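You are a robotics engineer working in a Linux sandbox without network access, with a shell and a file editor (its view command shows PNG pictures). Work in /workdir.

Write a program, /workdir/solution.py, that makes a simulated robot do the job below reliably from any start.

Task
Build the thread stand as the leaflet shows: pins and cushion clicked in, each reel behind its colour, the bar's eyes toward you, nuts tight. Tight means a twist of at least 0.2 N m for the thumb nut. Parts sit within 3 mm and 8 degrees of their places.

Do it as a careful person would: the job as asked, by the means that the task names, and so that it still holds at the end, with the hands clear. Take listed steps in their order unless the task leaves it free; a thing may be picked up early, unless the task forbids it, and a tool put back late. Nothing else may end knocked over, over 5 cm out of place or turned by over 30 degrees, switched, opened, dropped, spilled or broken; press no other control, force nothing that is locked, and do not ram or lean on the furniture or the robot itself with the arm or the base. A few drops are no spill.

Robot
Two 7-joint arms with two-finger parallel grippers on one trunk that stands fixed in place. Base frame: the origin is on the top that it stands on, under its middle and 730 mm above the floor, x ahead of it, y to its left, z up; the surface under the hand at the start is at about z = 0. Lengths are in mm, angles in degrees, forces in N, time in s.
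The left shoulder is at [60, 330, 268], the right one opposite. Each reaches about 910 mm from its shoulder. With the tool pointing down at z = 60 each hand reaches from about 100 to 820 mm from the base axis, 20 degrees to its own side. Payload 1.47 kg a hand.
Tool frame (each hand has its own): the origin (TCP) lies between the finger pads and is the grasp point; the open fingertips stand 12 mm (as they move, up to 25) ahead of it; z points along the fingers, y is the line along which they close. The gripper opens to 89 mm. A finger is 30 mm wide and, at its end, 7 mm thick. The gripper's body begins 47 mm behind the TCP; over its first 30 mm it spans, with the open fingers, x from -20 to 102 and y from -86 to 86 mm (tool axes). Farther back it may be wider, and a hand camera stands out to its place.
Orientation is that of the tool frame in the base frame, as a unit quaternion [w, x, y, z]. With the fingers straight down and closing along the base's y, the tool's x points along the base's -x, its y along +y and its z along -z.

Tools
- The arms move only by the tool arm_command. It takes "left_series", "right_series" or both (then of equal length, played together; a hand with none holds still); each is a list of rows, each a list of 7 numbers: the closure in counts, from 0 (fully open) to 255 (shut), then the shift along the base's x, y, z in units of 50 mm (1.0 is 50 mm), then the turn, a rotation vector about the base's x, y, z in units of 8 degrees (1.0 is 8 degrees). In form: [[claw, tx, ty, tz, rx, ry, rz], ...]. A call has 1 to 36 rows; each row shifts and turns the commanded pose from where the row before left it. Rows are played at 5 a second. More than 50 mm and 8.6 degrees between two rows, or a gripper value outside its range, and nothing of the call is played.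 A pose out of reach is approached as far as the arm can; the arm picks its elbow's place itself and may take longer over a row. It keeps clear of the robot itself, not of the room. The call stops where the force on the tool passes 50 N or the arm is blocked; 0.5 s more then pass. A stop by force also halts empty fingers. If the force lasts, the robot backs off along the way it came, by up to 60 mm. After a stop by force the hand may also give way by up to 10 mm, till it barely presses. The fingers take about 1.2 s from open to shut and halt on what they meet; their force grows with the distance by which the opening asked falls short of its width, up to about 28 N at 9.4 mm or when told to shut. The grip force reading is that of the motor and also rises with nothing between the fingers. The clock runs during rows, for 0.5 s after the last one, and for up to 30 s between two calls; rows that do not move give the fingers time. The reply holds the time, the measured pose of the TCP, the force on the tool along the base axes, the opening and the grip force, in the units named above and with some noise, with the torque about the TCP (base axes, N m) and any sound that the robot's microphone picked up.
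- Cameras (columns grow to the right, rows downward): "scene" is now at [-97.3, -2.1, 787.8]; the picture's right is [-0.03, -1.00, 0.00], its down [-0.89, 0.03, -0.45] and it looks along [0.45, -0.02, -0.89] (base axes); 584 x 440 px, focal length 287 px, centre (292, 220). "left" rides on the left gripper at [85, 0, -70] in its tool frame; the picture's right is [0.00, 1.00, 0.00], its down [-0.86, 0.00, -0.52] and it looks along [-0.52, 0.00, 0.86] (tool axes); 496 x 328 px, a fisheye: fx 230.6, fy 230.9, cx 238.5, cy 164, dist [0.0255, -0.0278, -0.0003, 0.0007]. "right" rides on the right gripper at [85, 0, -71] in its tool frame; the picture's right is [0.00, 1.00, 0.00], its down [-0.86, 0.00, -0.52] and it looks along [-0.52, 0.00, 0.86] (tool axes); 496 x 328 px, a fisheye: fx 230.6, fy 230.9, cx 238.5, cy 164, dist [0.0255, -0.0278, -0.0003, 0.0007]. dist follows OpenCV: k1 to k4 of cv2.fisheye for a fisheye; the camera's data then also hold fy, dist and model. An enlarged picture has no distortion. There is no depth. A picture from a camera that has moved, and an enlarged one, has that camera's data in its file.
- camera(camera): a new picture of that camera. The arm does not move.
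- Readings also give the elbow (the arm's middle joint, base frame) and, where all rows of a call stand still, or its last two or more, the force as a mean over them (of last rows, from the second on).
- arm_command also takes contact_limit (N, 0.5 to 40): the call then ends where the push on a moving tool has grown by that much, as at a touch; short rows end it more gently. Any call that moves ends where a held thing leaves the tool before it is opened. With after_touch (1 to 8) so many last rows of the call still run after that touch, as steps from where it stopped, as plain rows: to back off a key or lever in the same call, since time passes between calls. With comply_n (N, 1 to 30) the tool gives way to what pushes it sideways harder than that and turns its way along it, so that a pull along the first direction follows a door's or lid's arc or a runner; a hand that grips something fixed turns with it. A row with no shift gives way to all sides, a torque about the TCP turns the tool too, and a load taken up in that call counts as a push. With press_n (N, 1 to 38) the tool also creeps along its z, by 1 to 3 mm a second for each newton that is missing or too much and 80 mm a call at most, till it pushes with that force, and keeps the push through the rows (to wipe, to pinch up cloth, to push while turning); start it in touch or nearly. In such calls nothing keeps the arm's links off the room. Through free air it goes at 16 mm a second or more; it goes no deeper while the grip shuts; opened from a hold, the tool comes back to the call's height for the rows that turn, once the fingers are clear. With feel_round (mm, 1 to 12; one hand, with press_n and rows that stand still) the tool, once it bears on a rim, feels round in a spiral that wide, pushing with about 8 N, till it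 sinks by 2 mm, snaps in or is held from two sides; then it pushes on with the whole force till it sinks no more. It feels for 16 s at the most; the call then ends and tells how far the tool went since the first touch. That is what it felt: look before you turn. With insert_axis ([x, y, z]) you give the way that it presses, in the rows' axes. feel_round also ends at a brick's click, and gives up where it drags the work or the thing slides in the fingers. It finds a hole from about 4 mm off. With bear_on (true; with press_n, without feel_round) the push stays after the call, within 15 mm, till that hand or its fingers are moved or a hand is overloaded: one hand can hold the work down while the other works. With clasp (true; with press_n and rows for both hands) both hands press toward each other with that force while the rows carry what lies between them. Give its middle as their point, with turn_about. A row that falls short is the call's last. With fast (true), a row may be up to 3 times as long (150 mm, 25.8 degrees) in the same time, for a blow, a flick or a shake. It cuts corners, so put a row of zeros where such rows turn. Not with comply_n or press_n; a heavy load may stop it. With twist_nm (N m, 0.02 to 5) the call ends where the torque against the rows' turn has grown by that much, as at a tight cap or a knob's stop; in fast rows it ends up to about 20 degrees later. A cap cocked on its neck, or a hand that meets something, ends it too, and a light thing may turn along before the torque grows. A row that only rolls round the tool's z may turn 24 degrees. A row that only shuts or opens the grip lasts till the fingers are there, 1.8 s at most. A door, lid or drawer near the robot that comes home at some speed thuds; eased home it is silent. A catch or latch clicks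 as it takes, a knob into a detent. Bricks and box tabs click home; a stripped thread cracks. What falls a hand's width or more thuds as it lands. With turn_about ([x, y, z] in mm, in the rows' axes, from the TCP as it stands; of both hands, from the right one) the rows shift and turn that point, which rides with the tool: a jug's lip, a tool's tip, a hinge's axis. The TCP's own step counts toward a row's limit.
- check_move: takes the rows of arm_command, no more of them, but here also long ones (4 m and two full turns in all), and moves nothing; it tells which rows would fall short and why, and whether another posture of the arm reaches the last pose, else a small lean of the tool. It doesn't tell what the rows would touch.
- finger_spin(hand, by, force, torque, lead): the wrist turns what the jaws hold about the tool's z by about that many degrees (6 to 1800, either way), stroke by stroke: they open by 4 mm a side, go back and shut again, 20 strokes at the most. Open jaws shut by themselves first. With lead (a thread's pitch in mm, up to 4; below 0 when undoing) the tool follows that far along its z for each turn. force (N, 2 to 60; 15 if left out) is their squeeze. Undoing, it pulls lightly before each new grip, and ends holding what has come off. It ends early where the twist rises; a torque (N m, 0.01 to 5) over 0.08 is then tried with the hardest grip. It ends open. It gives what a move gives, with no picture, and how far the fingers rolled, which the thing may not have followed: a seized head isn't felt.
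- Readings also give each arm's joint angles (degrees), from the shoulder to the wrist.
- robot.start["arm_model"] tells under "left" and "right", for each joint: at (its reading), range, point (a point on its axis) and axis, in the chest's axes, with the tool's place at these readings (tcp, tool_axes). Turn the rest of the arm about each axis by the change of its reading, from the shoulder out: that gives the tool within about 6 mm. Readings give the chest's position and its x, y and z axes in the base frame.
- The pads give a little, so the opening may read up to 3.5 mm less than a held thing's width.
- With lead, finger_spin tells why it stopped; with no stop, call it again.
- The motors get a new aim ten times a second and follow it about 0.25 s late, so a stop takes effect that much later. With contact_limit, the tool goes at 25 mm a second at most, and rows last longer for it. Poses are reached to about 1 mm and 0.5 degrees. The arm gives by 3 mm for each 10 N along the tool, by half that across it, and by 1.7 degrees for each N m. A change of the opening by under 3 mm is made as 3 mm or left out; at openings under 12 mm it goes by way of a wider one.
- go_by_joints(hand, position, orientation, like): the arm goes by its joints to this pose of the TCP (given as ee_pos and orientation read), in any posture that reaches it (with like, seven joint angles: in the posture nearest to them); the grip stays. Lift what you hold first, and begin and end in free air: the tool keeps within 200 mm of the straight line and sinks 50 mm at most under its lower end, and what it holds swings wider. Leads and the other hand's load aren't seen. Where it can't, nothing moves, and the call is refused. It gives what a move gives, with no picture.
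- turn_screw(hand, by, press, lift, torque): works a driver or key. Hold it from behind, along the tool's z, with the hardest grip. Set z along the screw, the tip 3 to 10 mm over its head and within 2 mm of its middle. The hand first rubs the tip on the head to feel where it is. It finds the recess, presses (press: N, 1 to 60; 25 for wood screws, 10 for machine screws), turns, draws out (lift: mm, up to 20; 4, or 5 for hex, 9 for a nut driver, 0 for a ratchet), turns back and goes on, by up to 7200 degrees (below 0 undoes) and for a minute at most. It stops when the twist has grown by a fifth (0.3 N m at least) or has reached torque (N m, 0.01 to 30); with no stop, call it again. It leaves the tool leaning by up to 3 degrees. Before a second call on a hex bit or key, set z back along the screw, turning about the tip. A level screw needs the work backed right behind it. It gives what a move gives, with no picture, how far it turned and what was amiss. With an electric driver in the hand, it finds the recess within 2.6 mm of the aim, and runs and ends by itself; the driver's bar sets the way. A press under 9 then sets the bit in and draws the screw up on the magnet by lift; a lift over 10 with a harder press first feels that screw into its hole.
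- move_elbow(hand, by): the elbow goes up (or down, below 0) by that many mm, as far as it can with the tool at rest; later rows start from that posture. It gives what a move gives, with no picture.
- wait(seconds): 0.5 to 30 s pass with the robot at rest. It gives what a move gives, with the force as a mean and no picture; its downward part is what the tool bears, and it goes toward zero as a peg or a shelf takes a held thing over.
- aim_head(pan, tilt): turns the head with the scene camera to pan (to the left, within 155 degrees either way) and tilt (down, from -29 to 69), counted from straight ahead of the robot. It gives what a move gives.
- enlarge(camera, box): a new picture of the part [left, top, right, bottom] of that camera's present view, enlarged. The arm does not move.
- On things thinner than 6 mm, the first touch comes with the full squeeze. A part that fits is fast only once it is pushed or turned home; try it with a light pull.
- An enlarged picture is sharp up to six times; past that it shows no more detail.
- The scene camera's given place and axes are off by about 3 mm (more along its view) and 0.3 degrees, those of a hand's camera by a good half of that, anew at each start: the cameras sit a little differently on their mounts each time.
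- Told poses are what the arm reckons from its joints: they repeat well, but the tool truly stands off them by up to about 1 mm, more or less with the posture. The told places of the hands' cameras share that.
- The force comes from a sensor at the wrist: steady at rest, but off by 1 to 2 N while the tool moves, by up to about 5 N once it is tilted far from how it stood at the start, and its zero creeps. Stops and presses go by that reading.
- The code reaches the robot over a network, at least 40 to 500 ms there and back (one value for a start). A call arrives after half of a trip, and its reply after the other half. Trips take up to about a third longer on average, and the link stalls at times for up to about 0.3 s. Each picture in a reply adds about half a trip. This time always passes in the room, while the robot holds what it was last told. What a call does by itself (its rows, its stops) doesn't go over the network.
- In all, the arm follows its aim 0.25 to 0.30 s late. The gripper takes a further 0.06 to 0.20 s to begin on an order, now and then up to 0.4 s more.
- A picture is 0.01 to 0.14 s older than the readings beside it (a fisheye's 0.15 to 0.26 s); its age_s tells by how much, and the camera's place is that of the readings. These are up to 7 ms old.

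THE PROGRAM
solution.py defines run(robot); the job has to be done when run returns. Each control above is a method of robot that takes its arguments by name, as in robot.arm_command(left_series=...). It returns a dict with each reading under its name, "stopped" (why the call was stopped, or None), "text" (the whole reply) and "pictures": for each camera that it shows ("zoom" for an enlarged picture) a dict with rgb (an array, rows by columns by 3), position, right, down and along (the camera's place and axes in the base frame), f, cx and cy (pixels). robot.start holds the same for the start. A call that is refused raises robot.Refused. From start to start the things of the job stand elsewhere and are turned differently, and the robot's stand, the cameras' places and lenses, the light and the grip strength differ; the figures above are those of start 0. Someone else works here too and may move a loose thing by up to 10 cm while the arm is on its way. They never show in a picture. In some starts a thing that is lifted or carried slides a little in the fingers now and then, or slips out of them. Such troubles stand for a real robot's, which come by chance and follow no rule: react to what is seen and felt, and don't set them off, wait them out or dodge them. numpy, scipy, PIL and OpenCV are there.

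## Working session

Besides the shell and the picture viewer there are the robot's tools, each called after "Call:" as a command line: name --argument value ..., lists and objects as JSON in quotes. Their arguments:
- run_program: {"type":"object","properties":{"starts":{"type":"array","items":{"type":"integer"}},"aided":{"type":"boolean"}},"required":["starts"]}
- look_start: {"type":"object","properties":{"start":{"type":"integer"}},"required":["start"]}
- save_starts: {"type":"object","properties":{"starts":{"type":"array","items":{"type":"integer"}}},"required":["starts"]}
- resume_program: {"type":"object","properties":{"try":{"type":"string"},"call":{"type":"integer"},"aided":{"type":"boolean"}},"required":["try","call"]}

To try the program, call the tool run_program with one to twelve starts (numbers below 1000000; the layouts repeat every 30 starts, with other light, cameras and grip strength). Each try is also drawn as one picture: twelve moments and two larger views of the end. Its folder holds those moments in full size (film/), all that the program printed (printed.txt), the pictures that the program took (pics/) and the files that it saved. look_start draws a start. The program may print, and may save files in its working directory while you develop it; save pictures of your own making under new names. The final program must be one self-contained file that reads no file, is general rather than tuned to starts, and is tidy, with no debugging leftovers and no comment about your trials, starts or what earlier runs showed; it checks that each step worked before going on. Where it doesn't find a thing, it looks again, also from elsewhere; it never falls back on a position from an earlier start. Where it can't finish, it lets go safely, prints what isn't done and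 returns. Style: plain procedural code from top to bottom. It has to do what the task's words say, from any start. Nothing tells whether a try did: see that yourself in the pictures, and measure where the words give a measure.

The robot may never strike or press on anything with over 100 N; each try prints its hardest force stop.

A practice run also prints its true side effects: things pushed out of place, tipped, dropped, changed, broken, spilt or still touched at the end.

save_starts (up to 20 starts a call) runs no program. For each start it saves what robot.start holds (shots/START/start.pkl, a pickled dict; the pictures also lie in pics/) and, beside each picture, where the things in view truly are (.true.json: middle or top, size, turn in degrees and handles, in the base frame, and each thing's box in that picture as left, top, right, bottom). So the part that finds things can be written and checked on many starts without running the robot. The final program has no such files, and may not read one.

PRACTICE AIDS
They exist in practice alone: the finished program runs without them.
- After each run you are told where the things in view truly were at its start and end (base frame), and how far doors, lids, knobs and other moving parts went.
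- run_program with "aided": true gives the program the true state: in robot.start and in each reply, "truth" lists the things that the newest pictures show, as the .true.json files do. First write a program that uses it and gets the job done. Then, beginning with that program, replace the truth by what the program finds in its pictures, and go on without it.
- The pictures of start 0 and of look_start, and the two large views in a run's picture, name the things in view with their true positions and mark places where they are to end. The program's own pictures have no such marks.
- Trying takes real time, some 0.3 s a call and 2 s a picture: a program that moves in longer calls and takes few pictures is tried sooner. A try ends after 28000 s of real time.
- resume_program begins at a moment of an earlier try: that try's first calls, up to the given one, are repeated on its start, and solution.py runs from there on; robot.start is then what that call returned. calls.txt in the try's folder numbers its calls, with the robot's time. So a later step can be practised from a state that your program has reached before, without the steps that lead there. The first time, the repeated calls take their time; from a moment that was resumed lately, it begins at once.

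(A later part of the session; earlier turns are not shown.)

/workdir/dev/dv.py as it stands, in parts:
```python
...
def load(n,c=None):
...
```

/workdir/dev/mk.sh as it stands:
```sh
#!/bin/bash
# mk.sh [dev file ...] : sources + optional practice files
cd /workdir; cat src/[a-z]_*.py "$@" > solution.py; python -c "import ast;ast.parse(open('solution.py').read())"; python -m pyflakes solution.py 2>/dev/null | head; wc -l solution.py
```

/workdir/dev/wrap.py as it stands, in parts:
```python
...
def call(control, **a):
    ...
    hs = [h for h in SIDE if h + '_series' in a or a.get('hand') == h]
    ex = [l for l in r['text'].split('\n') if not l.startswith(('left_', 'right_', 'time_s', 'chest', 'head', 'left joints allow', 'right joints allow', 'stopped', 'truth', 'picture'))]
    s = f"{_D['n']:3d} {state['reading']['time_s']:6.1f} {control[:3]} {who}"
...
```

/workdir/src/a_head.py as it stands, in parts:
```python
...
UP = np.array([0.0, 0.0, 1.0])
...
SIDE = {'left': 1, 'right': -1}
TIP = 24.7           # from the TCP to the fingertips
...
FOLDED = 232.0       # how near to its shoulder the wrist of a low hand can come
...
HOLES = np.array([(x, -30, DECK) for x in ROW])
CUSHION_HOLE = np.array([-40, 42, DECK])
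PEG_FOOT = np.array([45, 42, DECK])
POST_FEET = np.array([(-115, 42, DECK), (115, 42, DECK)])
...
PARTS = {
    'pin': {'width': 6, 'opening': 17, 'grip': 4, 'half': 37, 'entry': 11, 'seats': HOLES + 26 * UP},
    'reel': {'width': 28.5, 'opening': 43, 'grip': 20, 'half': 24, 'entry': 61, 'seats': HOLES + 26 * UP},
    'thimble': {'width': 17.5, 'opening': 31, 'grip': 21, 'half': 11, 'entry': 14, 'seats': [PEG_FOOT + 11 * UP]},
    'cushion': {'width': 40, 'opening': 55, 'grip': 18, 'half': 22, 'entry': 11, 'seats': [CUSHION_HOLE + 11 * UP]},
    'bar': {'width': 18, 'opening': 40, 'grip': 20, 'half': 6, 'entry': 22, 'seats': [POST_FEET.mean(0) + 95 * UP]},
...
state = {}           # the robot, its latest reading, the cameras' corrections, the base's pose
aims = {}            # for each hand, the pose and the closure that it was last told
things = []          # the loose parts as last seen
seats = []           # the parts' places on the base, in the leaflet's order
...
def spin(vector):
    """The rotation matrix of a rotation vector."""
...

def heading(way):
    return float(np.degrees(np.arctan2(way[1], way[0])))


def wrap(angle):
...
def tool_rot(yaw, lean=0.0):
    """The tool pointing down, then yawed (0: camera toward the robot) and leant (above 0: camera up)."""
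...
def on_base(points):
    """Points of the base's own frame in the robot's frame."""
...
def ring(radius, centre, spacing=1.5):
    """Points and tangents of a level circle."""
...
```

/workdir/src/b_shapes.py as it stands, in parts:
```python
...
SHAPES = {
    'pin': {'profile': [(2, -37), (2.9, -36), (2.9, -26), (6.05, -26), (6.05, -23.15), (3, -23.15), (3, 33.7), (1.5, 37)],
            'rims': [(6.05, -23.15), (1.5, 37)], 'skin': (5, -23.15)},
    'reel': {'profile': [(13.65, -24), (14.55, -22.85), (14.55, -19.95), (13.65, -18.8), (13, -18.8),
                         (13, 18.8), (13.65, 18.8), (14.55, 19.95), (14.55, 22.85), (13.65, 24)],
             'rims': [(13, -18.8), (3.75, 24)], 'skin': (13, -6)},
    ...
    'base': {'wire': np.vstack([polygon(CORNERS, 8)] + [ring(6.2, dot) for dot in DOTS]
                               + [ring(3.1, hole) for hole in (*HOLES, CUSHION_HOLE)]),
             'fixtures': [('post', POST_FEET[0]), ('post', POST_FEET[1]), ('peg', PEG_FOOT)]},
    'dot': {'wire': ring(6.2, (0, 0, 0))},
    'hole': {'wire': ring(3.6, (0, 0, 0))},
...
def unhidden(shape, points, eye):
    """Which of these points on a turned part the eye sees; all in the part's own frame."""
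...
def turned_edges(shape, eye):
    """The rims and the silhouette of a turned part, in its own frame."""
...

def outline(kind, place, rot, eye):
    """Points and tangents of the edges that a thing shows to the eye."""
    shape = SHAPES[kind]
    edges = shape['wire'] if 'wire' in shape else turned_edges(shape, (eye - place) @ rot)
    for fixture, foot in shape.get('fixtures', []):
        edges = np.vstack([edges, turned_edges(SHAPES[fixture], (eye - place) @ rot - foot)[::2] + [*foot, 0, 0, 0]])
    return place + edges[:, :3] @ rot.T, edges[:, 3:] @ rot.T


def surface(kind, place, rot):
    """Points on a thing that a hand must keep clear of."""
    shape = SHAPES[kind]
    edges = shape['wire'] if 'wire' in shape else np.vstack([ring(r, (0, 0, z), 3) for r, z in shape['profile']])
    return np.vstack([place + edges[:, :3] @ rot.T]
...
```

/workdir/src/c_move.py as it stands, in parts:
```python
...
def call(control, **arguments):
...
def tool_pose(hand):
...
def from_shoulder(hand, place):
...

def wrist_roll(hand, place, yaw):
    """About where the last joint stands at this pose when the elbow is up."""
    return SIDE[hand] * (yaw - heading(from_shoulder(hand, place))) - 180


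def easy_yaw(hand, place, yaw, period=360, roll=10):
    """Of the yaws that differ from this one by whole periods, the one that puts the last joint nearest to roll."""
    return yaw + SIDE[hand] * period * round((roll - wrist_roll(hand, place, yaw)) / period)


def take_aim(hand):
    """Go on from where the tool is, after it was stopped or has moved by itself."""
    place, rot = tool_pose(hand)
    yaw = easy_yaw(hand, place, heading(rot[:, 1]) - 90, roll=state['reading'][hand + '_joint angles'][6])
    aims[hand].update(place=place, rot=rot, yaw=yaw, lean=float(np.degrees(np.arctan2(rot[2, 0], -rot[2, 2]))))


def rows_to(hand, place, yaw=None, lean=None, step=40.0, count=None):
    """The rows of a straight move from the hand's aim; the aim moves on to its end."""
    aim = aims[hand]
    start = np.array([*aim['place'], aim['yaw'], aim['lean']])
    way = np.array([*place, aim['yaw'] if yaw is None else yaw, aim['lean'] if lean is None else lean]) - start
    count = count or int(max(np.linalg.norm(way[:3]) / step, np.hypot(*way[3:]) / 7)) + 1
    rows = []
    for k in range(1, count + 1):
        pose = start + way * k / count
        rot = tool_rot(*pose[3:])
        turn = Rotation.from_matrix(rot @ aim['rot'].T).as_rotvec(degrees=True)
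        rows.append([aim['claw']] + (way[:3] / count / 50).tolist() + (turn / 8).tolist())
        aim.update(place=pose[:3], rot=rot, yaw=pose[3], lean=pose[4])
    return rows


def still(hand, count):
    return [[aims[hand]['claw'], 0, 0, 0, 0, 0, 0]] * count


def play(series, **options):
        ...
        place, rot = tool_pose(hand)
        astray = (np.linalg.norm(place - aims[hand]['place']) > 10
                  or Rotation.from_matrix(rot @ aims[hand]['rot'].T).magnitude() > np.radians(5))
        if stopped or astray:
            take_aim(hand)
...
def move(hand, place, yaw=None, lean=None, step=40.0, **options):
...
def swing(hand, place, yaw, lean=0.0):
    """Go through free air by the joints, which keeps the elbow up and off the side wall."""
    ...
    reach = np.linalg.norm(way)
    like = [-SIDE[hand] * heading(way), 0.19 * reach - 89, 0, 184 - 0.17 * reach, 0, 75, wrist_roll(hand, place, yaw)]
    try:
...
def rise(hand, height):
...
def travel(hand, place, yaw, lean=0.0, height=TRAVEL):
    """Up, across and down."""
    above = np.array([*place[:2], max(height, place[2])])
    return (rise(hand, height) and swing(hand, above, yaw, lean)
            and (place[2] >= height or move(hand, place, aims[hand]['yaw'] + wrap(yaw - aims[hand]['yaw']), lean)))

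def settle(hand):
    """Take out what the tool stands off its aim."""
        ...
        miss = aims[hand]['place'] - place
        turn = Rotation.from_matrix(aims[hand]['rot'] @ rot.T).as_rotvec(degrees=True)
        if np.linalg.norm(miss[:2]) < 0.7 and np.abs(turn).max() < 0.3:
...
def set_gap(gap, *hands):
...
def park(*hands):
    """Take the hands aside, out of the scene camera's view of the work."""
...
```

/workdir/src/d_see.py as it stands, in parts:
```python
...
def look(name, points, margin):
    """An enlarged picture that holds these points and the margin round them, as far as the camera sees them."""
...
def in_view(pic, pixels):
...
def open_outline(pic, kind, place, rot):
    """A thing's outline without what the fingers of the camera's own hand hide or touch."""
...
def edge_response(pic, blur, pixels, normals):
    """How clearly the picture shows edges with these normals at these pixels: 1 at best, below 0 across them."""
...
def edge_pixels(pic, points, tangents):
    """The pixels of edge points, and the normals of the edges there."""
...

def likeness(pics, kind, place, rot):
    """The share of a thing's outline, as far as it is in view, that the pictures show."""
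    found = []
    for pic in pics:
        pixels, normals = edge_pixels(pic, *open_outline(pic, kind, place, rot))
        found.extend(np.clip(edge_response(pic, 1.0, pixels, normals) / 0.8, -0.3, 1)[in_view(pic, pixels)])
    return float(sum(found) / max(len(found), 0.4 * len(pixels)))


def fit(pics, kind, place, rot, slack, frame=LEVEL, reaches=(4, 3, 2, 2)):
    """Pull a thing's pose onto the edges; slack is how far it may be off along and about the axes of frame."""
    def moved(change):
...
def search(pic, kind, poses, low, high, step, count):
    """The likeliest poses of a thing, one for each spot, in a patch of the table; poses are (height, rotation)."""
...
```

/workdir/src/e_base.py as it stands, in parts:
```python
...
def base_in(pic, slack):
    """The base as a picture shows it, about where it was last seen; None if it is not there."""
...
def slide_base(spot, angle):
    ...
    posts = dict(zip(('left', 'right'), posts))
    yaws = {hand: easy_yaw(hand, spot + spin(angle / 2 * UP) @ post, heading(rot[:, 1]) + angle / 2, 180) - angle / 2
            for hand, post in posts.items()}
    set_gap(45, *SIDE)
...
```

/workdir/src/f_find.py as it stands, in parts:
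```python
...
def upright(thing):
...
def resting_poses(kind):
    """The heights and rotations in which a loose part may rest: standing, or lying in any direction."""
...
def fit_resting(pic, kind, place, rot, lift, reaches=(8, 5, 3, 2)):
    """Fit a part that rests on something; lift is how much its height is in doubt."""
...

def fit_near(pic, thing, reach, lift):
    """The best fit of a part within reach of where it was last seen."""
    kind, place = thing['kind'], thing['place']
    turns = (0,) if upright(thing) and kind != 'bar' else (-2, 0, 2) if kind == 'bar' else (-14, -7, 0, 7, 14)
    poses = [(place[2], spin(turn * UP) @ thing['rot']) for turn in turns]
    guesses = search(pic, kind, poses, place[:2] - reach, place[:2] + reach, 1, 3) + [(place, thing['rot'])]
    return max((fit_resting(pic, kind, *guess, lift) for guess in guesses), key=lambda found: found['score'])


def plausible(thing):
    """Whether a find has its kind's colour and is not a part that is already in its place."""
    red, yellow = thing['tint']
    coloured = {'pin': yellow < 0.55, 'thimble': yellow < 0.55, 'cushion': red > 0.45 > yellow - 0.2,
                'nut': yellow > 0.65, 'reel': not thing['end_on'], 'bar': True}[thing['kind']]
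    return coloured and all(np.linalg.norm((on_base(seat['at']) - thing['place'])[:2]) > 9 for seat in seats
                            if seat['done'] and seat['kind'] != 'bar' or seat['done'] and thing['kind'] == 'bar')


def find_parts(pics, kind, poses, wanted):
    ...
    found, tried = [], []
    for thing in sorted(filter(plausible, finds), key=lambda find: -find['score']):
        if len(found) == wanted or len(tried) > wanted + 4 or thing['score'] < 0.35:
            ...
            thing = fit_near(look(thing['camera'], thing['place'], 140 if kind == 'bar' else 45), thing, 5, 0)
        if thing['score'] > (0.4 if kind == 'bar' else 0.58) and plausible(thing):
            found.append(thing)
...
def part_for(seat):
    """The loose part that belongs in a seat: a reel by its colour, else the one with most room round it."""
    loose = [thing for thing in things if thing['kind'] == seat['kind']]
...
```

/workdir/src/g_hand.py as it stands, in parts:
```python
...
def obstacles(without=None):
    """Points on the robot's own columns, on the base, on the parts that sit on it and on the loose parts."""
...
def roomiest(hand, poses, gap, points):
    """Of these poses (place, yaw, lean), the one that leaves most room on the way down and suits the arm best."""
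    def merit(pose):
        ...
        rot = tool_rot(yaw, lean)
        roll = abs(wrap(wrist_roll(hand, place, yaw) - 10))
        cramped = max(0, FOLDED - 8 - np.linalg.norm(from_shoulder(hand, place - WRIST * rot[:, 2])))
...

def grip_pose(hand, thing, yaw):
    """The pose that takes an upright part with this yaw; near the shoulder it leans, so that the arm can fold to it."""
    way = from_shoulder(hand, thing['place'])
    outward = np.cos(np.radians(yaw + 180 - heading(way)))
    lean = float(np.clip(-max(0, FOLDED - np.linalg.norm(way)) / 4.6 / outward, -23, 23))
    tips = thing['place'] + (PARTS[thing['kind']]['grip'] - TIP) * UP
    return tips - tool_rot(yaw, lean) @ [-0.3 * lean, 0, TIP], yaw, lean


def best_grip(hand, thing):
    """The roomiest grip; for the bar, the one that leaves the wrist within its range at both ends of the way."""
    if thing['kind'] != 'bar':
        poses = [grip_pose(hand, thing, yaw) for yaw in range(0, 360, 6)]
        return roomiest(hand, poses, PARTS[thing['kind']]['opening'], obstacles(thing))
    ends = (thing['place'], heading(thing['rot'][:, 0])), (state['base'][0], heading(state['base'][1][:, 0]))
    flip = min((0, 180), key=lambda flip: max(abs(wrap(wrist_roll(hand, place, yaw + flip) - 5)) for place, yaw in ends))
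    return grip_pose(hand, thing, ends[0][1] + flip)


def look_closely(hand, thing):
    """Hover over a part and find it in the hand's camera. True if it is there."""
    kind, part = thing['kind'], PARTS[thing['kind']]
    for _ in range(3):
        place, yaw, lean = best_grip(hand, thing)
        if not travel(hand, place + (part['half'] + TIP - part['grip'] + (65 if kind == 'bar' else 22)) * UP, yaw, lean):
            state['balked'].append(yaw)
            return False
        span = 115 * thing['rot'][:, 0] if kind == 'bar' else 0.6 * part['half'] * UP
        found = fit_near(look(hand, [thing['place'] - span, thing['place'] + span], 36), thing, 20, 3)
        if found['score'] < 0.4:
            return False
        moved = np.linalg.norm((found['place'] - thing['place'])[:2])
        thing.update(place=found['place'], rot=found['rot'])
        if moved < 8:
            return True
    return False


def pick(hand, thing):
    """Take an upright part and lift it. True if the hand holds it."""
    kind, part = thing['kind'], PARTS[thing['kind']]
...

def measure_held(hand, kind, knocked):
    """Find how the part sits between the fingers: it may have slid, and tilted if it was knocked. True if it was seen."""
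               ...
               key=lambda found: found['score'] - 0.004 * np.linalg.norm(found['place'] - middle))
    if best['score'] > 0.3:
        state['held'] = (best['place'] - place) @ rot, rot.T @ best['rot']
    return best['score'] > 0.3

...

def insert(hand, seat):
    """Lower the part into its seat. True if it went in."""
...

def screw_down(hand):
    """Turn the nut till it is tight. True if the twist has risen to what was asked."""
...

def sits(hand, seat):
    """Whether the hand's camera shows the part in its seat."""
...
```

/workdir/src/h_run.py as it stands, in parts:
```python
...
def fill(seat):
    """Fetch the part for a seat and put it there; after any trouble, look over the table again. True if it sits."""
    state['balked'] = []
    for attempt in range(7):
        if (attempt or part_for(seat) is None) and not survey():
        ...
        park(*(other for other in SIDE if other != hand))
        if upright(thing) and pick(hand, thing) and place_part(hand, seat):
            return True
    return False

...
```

View /workdir/pics/o.png

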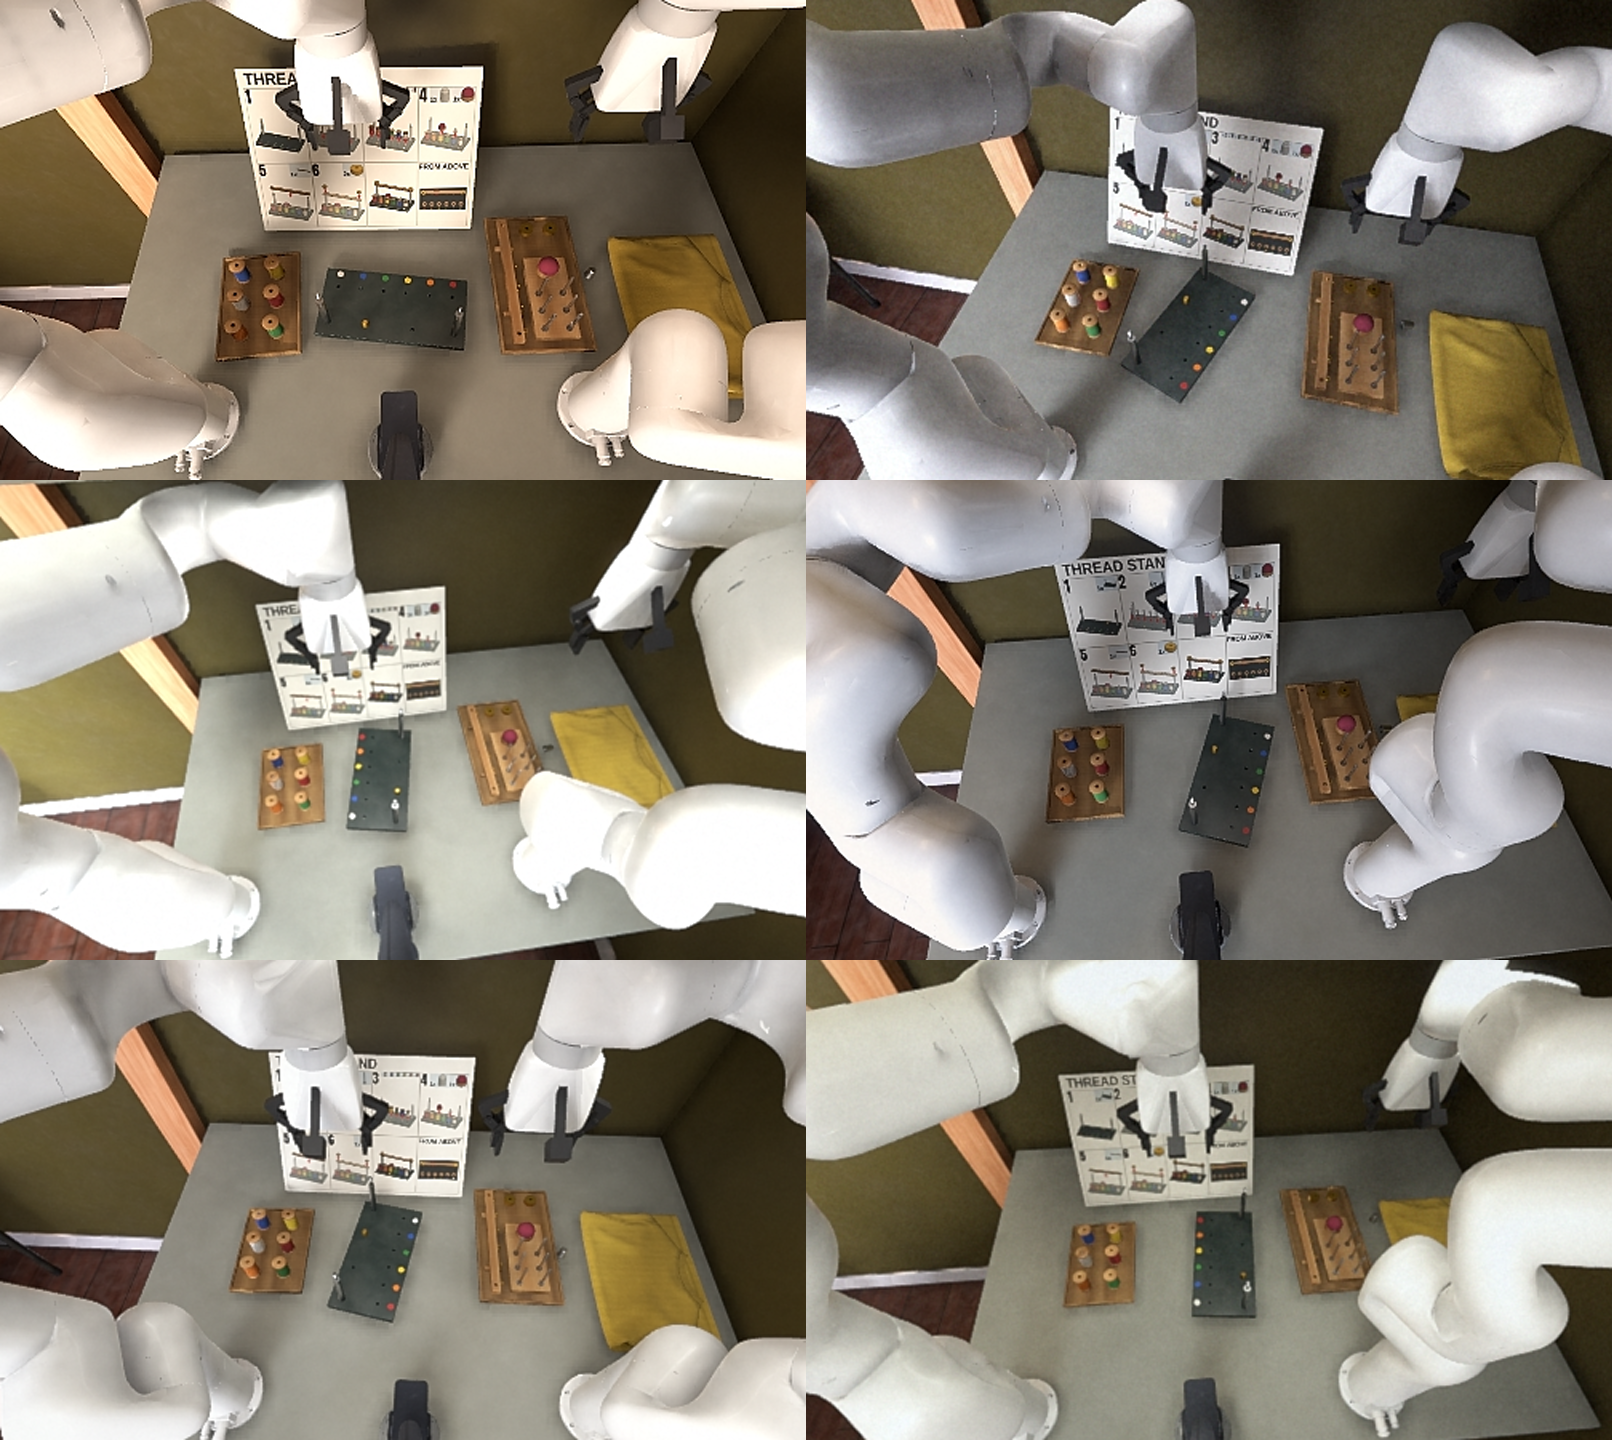

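```bash
cd /workdir; cp -r src src_019; python - <<'E'
def sub(p, old, new):
    s=open(p).read(); assert s.count(old)==1, (p, old, s.count(old)); open(p,'w').write(s.replace(old,new))
def between(p, a, b, new):
    s=open(p).read(); i=s.index(a); j=s.index(b,i) if b else len(s); open(p,'w').write(s[:i]+new+s[j:])
sub('src/a_head.py', "'opening': 31, 'grip': 21,", "'opening': 28, 'grip': 23,")
# shapes
sub('src/b_shapes.py', """                               + [ring(3.1, hole) for hole in (*HOLES, CUSHION_HOLE)]),
             'fixtures': [('post', POST_FEET[0]), ('post', POST_FEET[1]), ('peg', PEG_FOOT)]},
""", """                               + [ring(3.1, hole) for hole in (*HOLES, CUSHION_HOLE)]),
             'fixtures': [('post', POST_FEET[0]), ('post', POST_FEET[1]), ('peg', PEG_FOOT)]},
""")
between('src/b_shapes.py', 'def outline', 'def surface', '''def outline(kind, place, rot, eye):
    """Points and tangents of the edges that a thing shows to the eye; on the base, seated parts hide some."""
    shape, eye = SHAPES[kind], (eye - place) @ rot
    edges = shape['wire'] if 'wire' in shape else turned_edges(shape, eye)
    for fixture, foot in shape.get('fixtures', []):
        edges = np.vstack([edges, turned_edges(SHAPES[fixture], eye - foot)[::2] + [*foot, 0, 0, 0]])
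    for seat in seats if kind == 'base' else []:
        if seat['done'] and seat['kind'] != 'bar':
            edges = edges[unhidden(SHAPES[seat['kind']], edges[:, :3] - seat['at'], eye - seat['at'])]
    return place + edges[:, :3] @ rot.T, edges[:, 3:] @ rot.T


''')
# moving
between('src/c_move.py', 'def rows_to', 'def still', '''def rows_to(hand, place, yaw=None, lean=None, step=40.0, count=None):
    """The rows of a straight move from the hand's aim; the aim moves on to its end."""
    aim = aims[hand]
    start = np.array([*aim['place'], aim['yaw'], aim['lean']])
    way = np.array([*place, aim['yaw'] if yaw is None else yaw, aim['lean'] if lean is None else lean]) - start
    askew = turn_between(tool_rot(*start[3:]), aim['rot'])
    count = count or int(max(np.linalg.norm(way[:3]) / step, (np.hypot(*way[3:]) + np.linalg.norm(askew)) / 7)) + 1
    rows = []
    for k in range(1, count + 1):
        pose = start + way * k / count
        rot = spin(askew * (1 - k / count)) @ tool_rot(*pose[3:])
        rows.append([aim['claw']] + (way[:3] / count / 50).tolist() + (turn_between(aim['rot'], rot) / 8).tolist())
        aim.update(place=pose[:3], rot=rot, yaw=pose[3], lean=pose[4])
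    return rows


''')
sub('src/c_move.py', """        astray = (np.linalg.norm(place - aims[hand]['place']) > 10
                  or Rotation.from_matrix(rot @ aims[hand]['rot'].T).magnitude() > np.radians(5))
""", """        astray = np.linalg.norm(place - aims[hand]['place']) > 10 or np.linalg.norm(turn_between(rot, aims[hand]['rot'])) > 5
""")
sub('src/c_move.py', "turn = Rotation.from_matrix(aims[hand]['rot'] @ rot.T).as_rotvec(degrees=True)", "turn = turn_between(rot, aims[hand]['rot'])")
sub('src/c_move.py', "0, 75, wrist_roll(hand, place, yaw)]", "0, 75, wrap(wrist_roll(hand, place, yaw))]")
sub('src/a_head.py', "def heading(way):", '''def turn_between(rot, other):
    """The rotation vector that takes one rotation matrix to the other."""
    return Rotation.from_matrix(other @ rot.T).as_rotvec(degrees=True)


def heading(way):''')
# seeing
between('src/d_see.py', 'def likeness', 'def fit(', '''def likeness(pics, kind, place, rot):
    """The share of a thing's outline that the pictures show, of as much of it as is in view if that is enough."""
    found = []
    for pic in pics:
        pixels, normals = edge_pixels(pic, *open_outline(pic, kind, place, rot))
        found.extend(np.clip(edge_response(pic, 1.0, pixels, normals) / 0.8, -0.3, 1)[in_view(pic, pixels)])
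    enough = min(90, 0.45 * len(outline(kind, place, rot, pics[0]['eye'])[0]))
    return float(sum(found) / max(len(found), enough))


''')
# finding
between('src/f_find.py', 'def fit_near', 'def plausible', '''def fit_near(pic, thing, reach, lift):
    """The best fit of a part within reach of where it was last seen; the bar and a lying part also end for end."""
    kind, place = thing['kind'], thing['place']
    turns = (-2, 0, 2) if kind == 'bar' else (0,) if upright(thing) else (-14, -7, 0, 7, 14)
    poses = [(place[2], spin(turn * UP) @ thing['rot']) for turn in turns]
    guesses = search(pic, kind, poses, place[:2] - reach, place[:2] + reach, 1, 3) + [(place, thing['rot'])]
    if len(turns) > 1:
        guesses += [(place, spin(180 * UP) @ rot) for place, rot in guesses]
    return max((fit_resting(pic, kind, *guess, lift) for guess in guesses), key=lambda found: found['score'])


def merit_of(find):
    """A find's likeness, less something for each time that a close look found nothing there."""
    return find['score'] - 0.15 * sum(np.linalg.norm((find['place'] - spot)[:2]) < 15 for spot in state['missed'])


''')
sub('src/f_find.py', "key=lambda find: -find['score']):", "key=merit_of, reverse=True):")
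sub('src/f_find.py', "if thing['score'] > (0.4 if kind == 'bar' else 0.58) and", "if merit_of(thing) > (0.4 if kind == 'bar' else 0.58) and")
sub('src/f_find.py', "else the one with most room round it.", "else the nearest upright one.")
# hand
between('src/g_hand.py', 'def grip_pose', 'def measure_held', '''def grip_pose(hand, thing, yaw):
    """The pose that takes an upright part with this yaw; near the shoulder it leans, so that the arm can fold to it."""
    way = from_shoulder(hand, thing['place'])
    outward = np.cos(np.radians(yaw + 180 - heading(way)))
    lean = float(np.clip(-max(0, FOLDED - np.linalg.norm(way)) / 4.6 / outward, -23, 8))
    tips = thing['place'] + (PARTS[thing['kind']]['grip'] - TIP) * UP
    return tips - tool_rot(yaw, lean) @ [-0.3 * lean, 0, TIP], yaw, lean


def lying_grip(hand, thing):
    """The pose that takes a lying part with its top toward the camera, or the other way if the wrist can't turn so far."""
    part = PARTS[thing['kind']]
    yaw, lean = heading(-thing['rot'][:, 2]), 4 - 0.9 * part['width']
    if abs(wrap(wrist_roll(hand, thing['place'], yaw) - 10)) > 130:
        yaw, lean = yaw + 180, 0.0
    back = max(0, 18 - part['half'])
    depth = (part['width'] / 2 + 2 + (15 + back) * np.sin(np.radians(lean))) / np.cos(np.radians(lean))
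    return thing['place'] - tool_rot(yaw, lean) @ [-back, 0, TIP - depth], yaw, lean


def best_grip(hand, thing):
    """The roomiest grip; for the bar, the one that leaves the wrist within its range at both ends of the way."""
    if not upright(thing):
        return lying_grip(hand, thing)
    if thing['kind'] != 'bar':
        poses = [grip_pose(hand, thing, yaw) for yaw in range(0, 360, 6)]
        return roomiest(hand, poses, PARTS[thing['kind']]['opening'], obstacles(thing))
    ends = (thing['place'], heading(thing['rot'][:, 0])), (state['base'][0], heading(state['base'][1][:, 0]))
    flip = min((0, 180), key=lambda flip: max(abs(wrap(wrist_roll(hand, place, yaw + flip) - 5)) for place, yaw in ends))
    return grip_pose(hand, thing, ends[0][1] + flip)


def look_closely(hand, thing):
    """Hover over a part and find it in the hand's camera. The pose that takes it, or None if it is not there."""
    kind, part = thing['kind'], PARTS[thing['kind']]
    for _ in range(3):
        place, yaw, lean = best_grip(hand, thing)
        if not travel(hand, place + (part['half'] + TIP - part['grip'] + (65 if kind == 'bar' else 22)) * UP, yaw, lean):
            state['balked'].append(yaw)
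            return None
        span = 115 * thing['rot'][:, 0] if kind == 'bar' else 0.6 * part['half'] * thing['rot'][:, 2]
        found = fit_near(look(hand, [thing['place'] - span, thing['place'] + span], 36), thing, 20, 3)
        if found['score'] < 0.4:
            state['missed'].append(thing['place'])
            return None
        moved = np.linalg.norm((found['place'] - thing['place'])[:2])
        thing.update(place=found['place'], rot=found['rot'])
        pose = grip_pose(hand, thing, yaw) if upright(thing) and kind != 'bar' else best_grip(hand, thing)
        if moved < 8 and abs(wrap(pose[1] - yaw)) < 20:
            return pose
    return None


def pick(hand, thing):
    """Take a part and lift it. True if the hand holds it."""
    kind, part = thing['kind'], PARTS[thing['kind']]
    set_gap(part['opening'], hand)
    pose = look_closely(hand, thing)
    if pose is None:
        return False
    place, yaw, lean = pose
    move(hand, place + (part['half'] + TIP - part['grip'] + 10) * UP, yaw, lean)
    settle(hand)
    if not move(hand, place, contact_limit=4):
        if tool_pose(hand)[0][2] > place[2] + 6.5:
            state['balked'].append(yaw)
            return False
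        move(hand, aims[hand]['place'] + UP)
    set_gap(0, hand)
    place, rot = tool_pose(hand)
    state['held'] = (thing['place'] - place) @ rot * [1, 0, 1], rot.T @ thing['rot']
    state['taken'] = place, yaw, lean
    if holds(hand, kind) and move(hand, aims[hand]['place'] + 14 * UP, contact_limit=8) and holds(hand, kind):
        things[:] = [other for other in things if other is not thing]
        return True
    state['balked'].append(yaw)
    set_gap(part['opening'], hand)
    return False


def put_back(hand, kind):
    """Set a held part down where it was taken; if the arm does not get there, lower it where it is."""
    place, yaw, lean = state['taken']
    if not any(travel(hand, place + 40 * UP, yaw, lean) for _ in range(2)):
        place = np.array([*aims[hand]['place'][:2], TIP])
    move(hand, place - 2 * UP, contact_limit=3)
    set_gap(PARTS[kind]['opening'], hand)


def clear_spot(hand):
    """A clear spot on the table near the base, with a clear way from the shoulder for a hand that lies low."""
    grid, room = state['room']
    points = obstacles()[::3, :2]

    def merit(spot):
        way = from_shoulder(hand, spot)
        path = spot[:2] - np.outer([0, 50, 100, 150, 200], way / np.linalg.norm(way))
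        rows, columns = np.clip((path - grid[0, 0, :2])[:, ::-1] // 2, 0, np.array(room.shape) - 1).astype(int).T
        free = min(room[rows, columns].min() + 15, np.linalg.norm(points - path[:, None], axis=2).min() - 15, 70)
        return free - 0.03 * np.linalg.norm(spot - state['base'][0])

    return max((spot for spot in grid[::8, 60::8].reshape(-1, 3) if 470 < np.linalg.norm(from_shoulder(hand, spot)) < 640),
               key=merit)


def stand_up(hand, kind):
    """Stand a part that was taken lying on a clear spot; if it is held the wrong way for that, lay it there turned."""
    offset, turn = state['held']
    spot = clear_spot(hand)
    yaw = heading(from_shoulder(hand, spot)) + 180
    yaw, lean = (yaw, 63.0) if turn[0, 2] > 0 else (yaw + 100 * SIDE[hand], 0.0)
    rot = tool_rot(yaw, lean)
    place = spot - rot @ offset - surface(kind, np.zeros(3), rot @ turn)[:, 2].min() * UP
    if not (travel(hand, place + 150 * UP, yaw, aims[hand]['lean']) and move(hand, place + 25 * UP, yaw, lean)):
        return put_back(hand, kind)
    move(hand, place - 4 * UP, contact_limit=2)
    set_gap(PARTS[kind]['opening'] + 8, hand)
    move(hand, aims[hand]['place'] + 40 * UP, step=15)
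    move(hand, place + 170 * UP, yaw, 0.0)


# ---------------------------------------------------------------- placing a part

''')
sub('src/c_move.py', "    way = np.array([*place, aim['yaw'] if yaw is None else yaw, aim['lean'] if lean is None else lean]) - start\n",
 "    way = np.array([*place, aim['yaw'] if yaw is None else yaw, aim['lean'] if lean is None else lean]) - start\n    way[3] = wrap(way[3])\n")
sub('src/c_move.py', """    return (rise(hand, height) and swing(hand, above, yaw, lean)
            and (place[2] >= height or move(hand, place, aims[hand]['yaw'] + wrap(yaw - aims[hand]['yaw']), lean)))""",
"""    return rise(hand, height) and swing(hand, above, yaw, lean) and (place[2] >= height or move(hand, place, yaw, lean))""")
sub('src/c_move.py', "    yaw = easy_yaw(hand, place, heading(rot[:, 1]) - 90, roll=state['reading'][hand + '_joint angles'][6])\n", "    yaw = heading(rot[:, 1]) - 90\n")
between('src/c_move.py', 'def wrist_roll', 'def take_aim', '''def wrist_roll(hand, place, yaw):
    """About where the last joint stands at this pose when the elbow is up."""
    return wrap(SIDE[hand] * (yaw - heading(from_shoulder(hand, place))) - 180)


def wrist_strain(hand, place, yaw):
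    """How far the last joint stands from the middle of its range, which moves a little as the hand goes down."""
    return abs(wrap(wrist_roll(hand, place, yaw) - 8))


''')
sub('src/c_move.py', "wrap(wrist_roll(hand, place, yaw))]", "wrist_roll(hand, place, yaw)]")
sub('src/e_base.py', """    yaws = {hand: easy_yaw(hand, spot + spin(angle / 2 * UP) @ post, heading(rot[:, 1]) + angle / 2, 180) - angle / 2
            for hand, post in posts.items()}""", """    yaws = {hand: min(heading(rot[:, 1]), heading(-rot[:, 1]),
                      key=lambda yaw: wrist_strain(hand, spot + spin(angle / 2 * UP) @ post, yaw + angle / 2))
            for hand, post in posts.items()}""")
sub('src/g_hand.py', "roll = abs(wrap(wrist_roll(hand, place, yaw) - 10))", "roll = wrist_strain(hand, place, yaw)")
sub('src/g_hand.py', "abs(wrap(wrist_roll(hand, thing['place'], yaw) - 10)) > 130", "wrist_strain(hand, thing['place'], yaw) > 130")
sub('src/g_hand.py', "max(abs(wrap(wrist_roll(hand, place, yaw + flip) - 5)) for place, yaw in ends)", "max(wrist_strain(hand, place, yaw + flip) for place, yaw in ends)")
sub('src/g_hand.py', """    if best['score'] > 0.3:
        state['held'] = (best['place'] - place) @ rot, rot.T @ best['rot']
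    return best['score'] > 0.3""", """    if best['score'] > 0.36:
        state['held'] = (best['place'] - place) @ rot, rot.T @ best['rot']
    return best['score'] > 0.36""")
between('src/g_hand.py', 'def insert', 'def screw_down', '''def held_middle(hand):
    place, rot = tool_pose(hand)
    return place + rot @ state['held'][0]


def insert(hand, seat):
    """Lower the part into its seat, and press it if it is one that clicks. True if it went in."""
    kind, part = seat['kind'], PARTS[seat['kind']]
    state['clicked'] = False
    move(hand, seated_pose(kind, on_base(seat['at']), aims[hand]['yaw'])[0] - 3 * UP, contact_limit=3)
    if kind in ('pin', 'cushion'):
        feel_in(hand, 28)
        return state['clicked'] or measure_held(hand, kind, True) and held_middle(hand)[2] - seat['at'][2] < 6
    if held_middle(hand)[2] - seat['at'][2] > part['entry'] - 2.2:
        feel_in(hand, 8)
    return held_middle(hand)[2] - seat['at'][2] < part['entry'] - 2.2


def press_home(hand, seat):
    """Press a part that stands in its hole home with the shut fingers. True if it clicked or is as low as it belongs."""
    top = on_base(seat['at']) + (PARTS[seat['kind']]['half'] + TIP) * UP
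    move(hand, top + 14 * UP, lean=0.0)
    set_gap(0, hand)
    move(hand, top - 2 * UP, contact_limit=3)
    call('arm_command', **{hand + '_series': still(hand, 8)}, press_n=30)
    take_aim(hand)
    home = state['clicked'] or aims[hand]['place'][2] < top[2] + 1
    move(hand, top + 20 * UP)
    set_gap(PARTS[seat['kind']]['opening'], hand)
    return home


''')
between('src/g_hand.py', 'def sits', None, '''def sits(camera, seat):
    """Whether a camera shows the part in its seat."""
    kind, place = seat['kind'], on_base(seat['at'])
    half = PARTS[kind]['half']
    ends = on_base(POST_FEET + 95 * UP) if kind == 'bar' else [place - half * UP, place + half * UP]
    thing = fit([look(camera, ends, 24)], kind, place, state['base'][1], [1, 1, 2, 0, 0, 0.5 * (kind == 'bar')],
                reaches=(8, 5, 3, 2))
    return thing['score'] > 0.4 and np.linalg.norm(thing['place'] - place) < 3


def finish_seat(hand, seat):
    """Make a part that has entered its seat fast, let go and look at it. True if it sits."""
    kind, part = seat['kind'], PARTS[seat['kind']]
    fast = kind != 'nut' or screw_down(hand)
    set_gap(part['opening'], hand)
    rise(hand, seat['at'][2] + part['half'] + TIP + 20)
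    if kind in ('pin', 'cushion') and not state['clicked']:
        fast = press_home(hand, seat)
    return fast and (sits(hand, seat) or park(hand) and sits('scene', seat))


def place_part(hand, seat):
    """Put the held part in its seat. True if it sits there."""
    knocked, state['balked'] = False, []
    for _ in range(4):
        if bring(hand, seat, knocked):
            if insert(hand, seat):
                return finish_seat(hand, seat)
            knocked = True
        if not holds(hand, seat['kind']):
            return False
    put_back(hand, seat['kind'])
    return False


''')
sub('src/h_run.py', """    state['balked'] = []
    for attempt in range(7):""", """    state.update(balked=[], missed=[])
    for attempt in range(8):""")
sub('src/h_run.py', """        if upright(thing) and pick(hand, thing) and place_part(hand, seat):
            return True
""", """        if not pick(hand, thing):
            continue
        if not upright(thing):
            stand_up(hand, thing['kind'])
        elif place_part(hand, seat):
            return True
""")
sub('dev/wrap.py', """'truth', 'picture'))]""", """'truth', 'picture', 'hardest press', 'stops so far'))]""")
sub('dev/trace.py', """f"short {tool_pose(hand)[0][2] - seated_pose(seat['kind'], on_base(seat['at']), aims[hand]['yaw'])[0][2]:.1f}\"""", """f"short {held_middle(hand)[2] - seat['at'][2]:.1f} click {state['clicked']}\"""")
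E
dev/mk.sh; grep -n "easy_yaw" src/*; dev/mk.sh dev/wrap.py dev/trace.py
cat > /tmp/v.py <<'E'
exec(open('/workdir/dev/dv.py').read())
import re,time
st,aims_,th,se,_,_=pickle.load(open('/workdir/runs/019_start0/state0538.pkl','rb'))
state.update(st); seats[:]=se; things[:]=th
pic=load('019_start0/p162'); t=time.time(); f=base_in(pic,[3,3,1.5,0,0,1]); print(f['place'],f['score'],state['base'][0],time.time()-t)
t=time.time(); print(clear_spot('right'),clear_spot('left'),time.time()-t)
st,aims_,th,se,_,_=pickle.load(open('/workdir/runs/019_start22/state0446.pkl','rb'))
state.update(st); seats[:]=se; things[:]=th
print(clear_spot('right'),clear_spot('left'),[(t['kind'],t['place'],t['score']) for t in things])
E
python /tmp/v.py
```

```text
1094 solution.py
1169 solution.py
[242.3  -11.98  -0.48] 0.6667024312735449 [242.7  -11.34  -0.21] 0.33079981803894043
[120. 188.   0.] [520. 428.   0.] 0.3155863285064697
[200. 140.   0.] [ 184. -132.    0.] [('bar', array([ 410.23, -201.  ,   20.  ]), 0.6745677423220929), ('cushion', array([ 420.  , -289.31,   29.  ]), 0.9105209864975391), ('nut', array([ 515.79, -313.17,   14.  ]), 0.9228646475962691), ('nut', array([ 533.08, -269.15,   14.  ]), 0.7902403437510984), ('thimble', array([ 286.13, -507.63,   14.  ]), 0.9479678225316548)]
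```

```bash
cd /workdir; cat > dev/ed.py <<'E'
def sub(p, old, new):
    p='/workdir/'+p; s=open(p).read(); assert s.count(old)==1, (p, old, s.count(old)); open(p,'w').write(s.replace(old,new))
def between(p, a, b, new):
    p='/workdir/'+p; s=open(p).read(); i=s.index(a); j=s.index(b,i) if b else len(s); open(p,'w').write(s[:i]+new+s[j:])
E
python - <<'E'
exec(open('/workdir/dev/ed.py').read())
sub('src/g_hand.py', """        found = fit_near(look(hand, [thing['place'] - span, thing['place'] + span], 36), thing, 20, 3)
""", """        found = fit_any_way(look(hand, [thing['place'] - span, thing['place'] + span], 36), thing)
""")
sub('src/f_find.py', "def merit_of(", '''def fit_any_way(pic, thing):
    """The best fit of a part in a close picture; if that is poor, it may lie though it seemed to stand, or the reverse."""
    kind, place = thing['kind'], thing['place']
    found = fit_near(pic, thing, 20, 3)
    if found['score'] > 0.6 or kind == 'bar':
        return found
    guesses = search(pic, kind, resting_poses(kind)[int(upright(thing))], place[:2] - 25, place[:2] + 25, 1.5, 3)
    others = [fit_resting(pic, kind, *guess, 3) for guess in guesses]
    return max([found] + [other for other in others if other['score'] > 0.6], key=lambda find: find['score'])


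def merit_of(''')
E
dev/mk.sh dev/wrap.py dev/trace.py
```

```text
1180 solution.py
```

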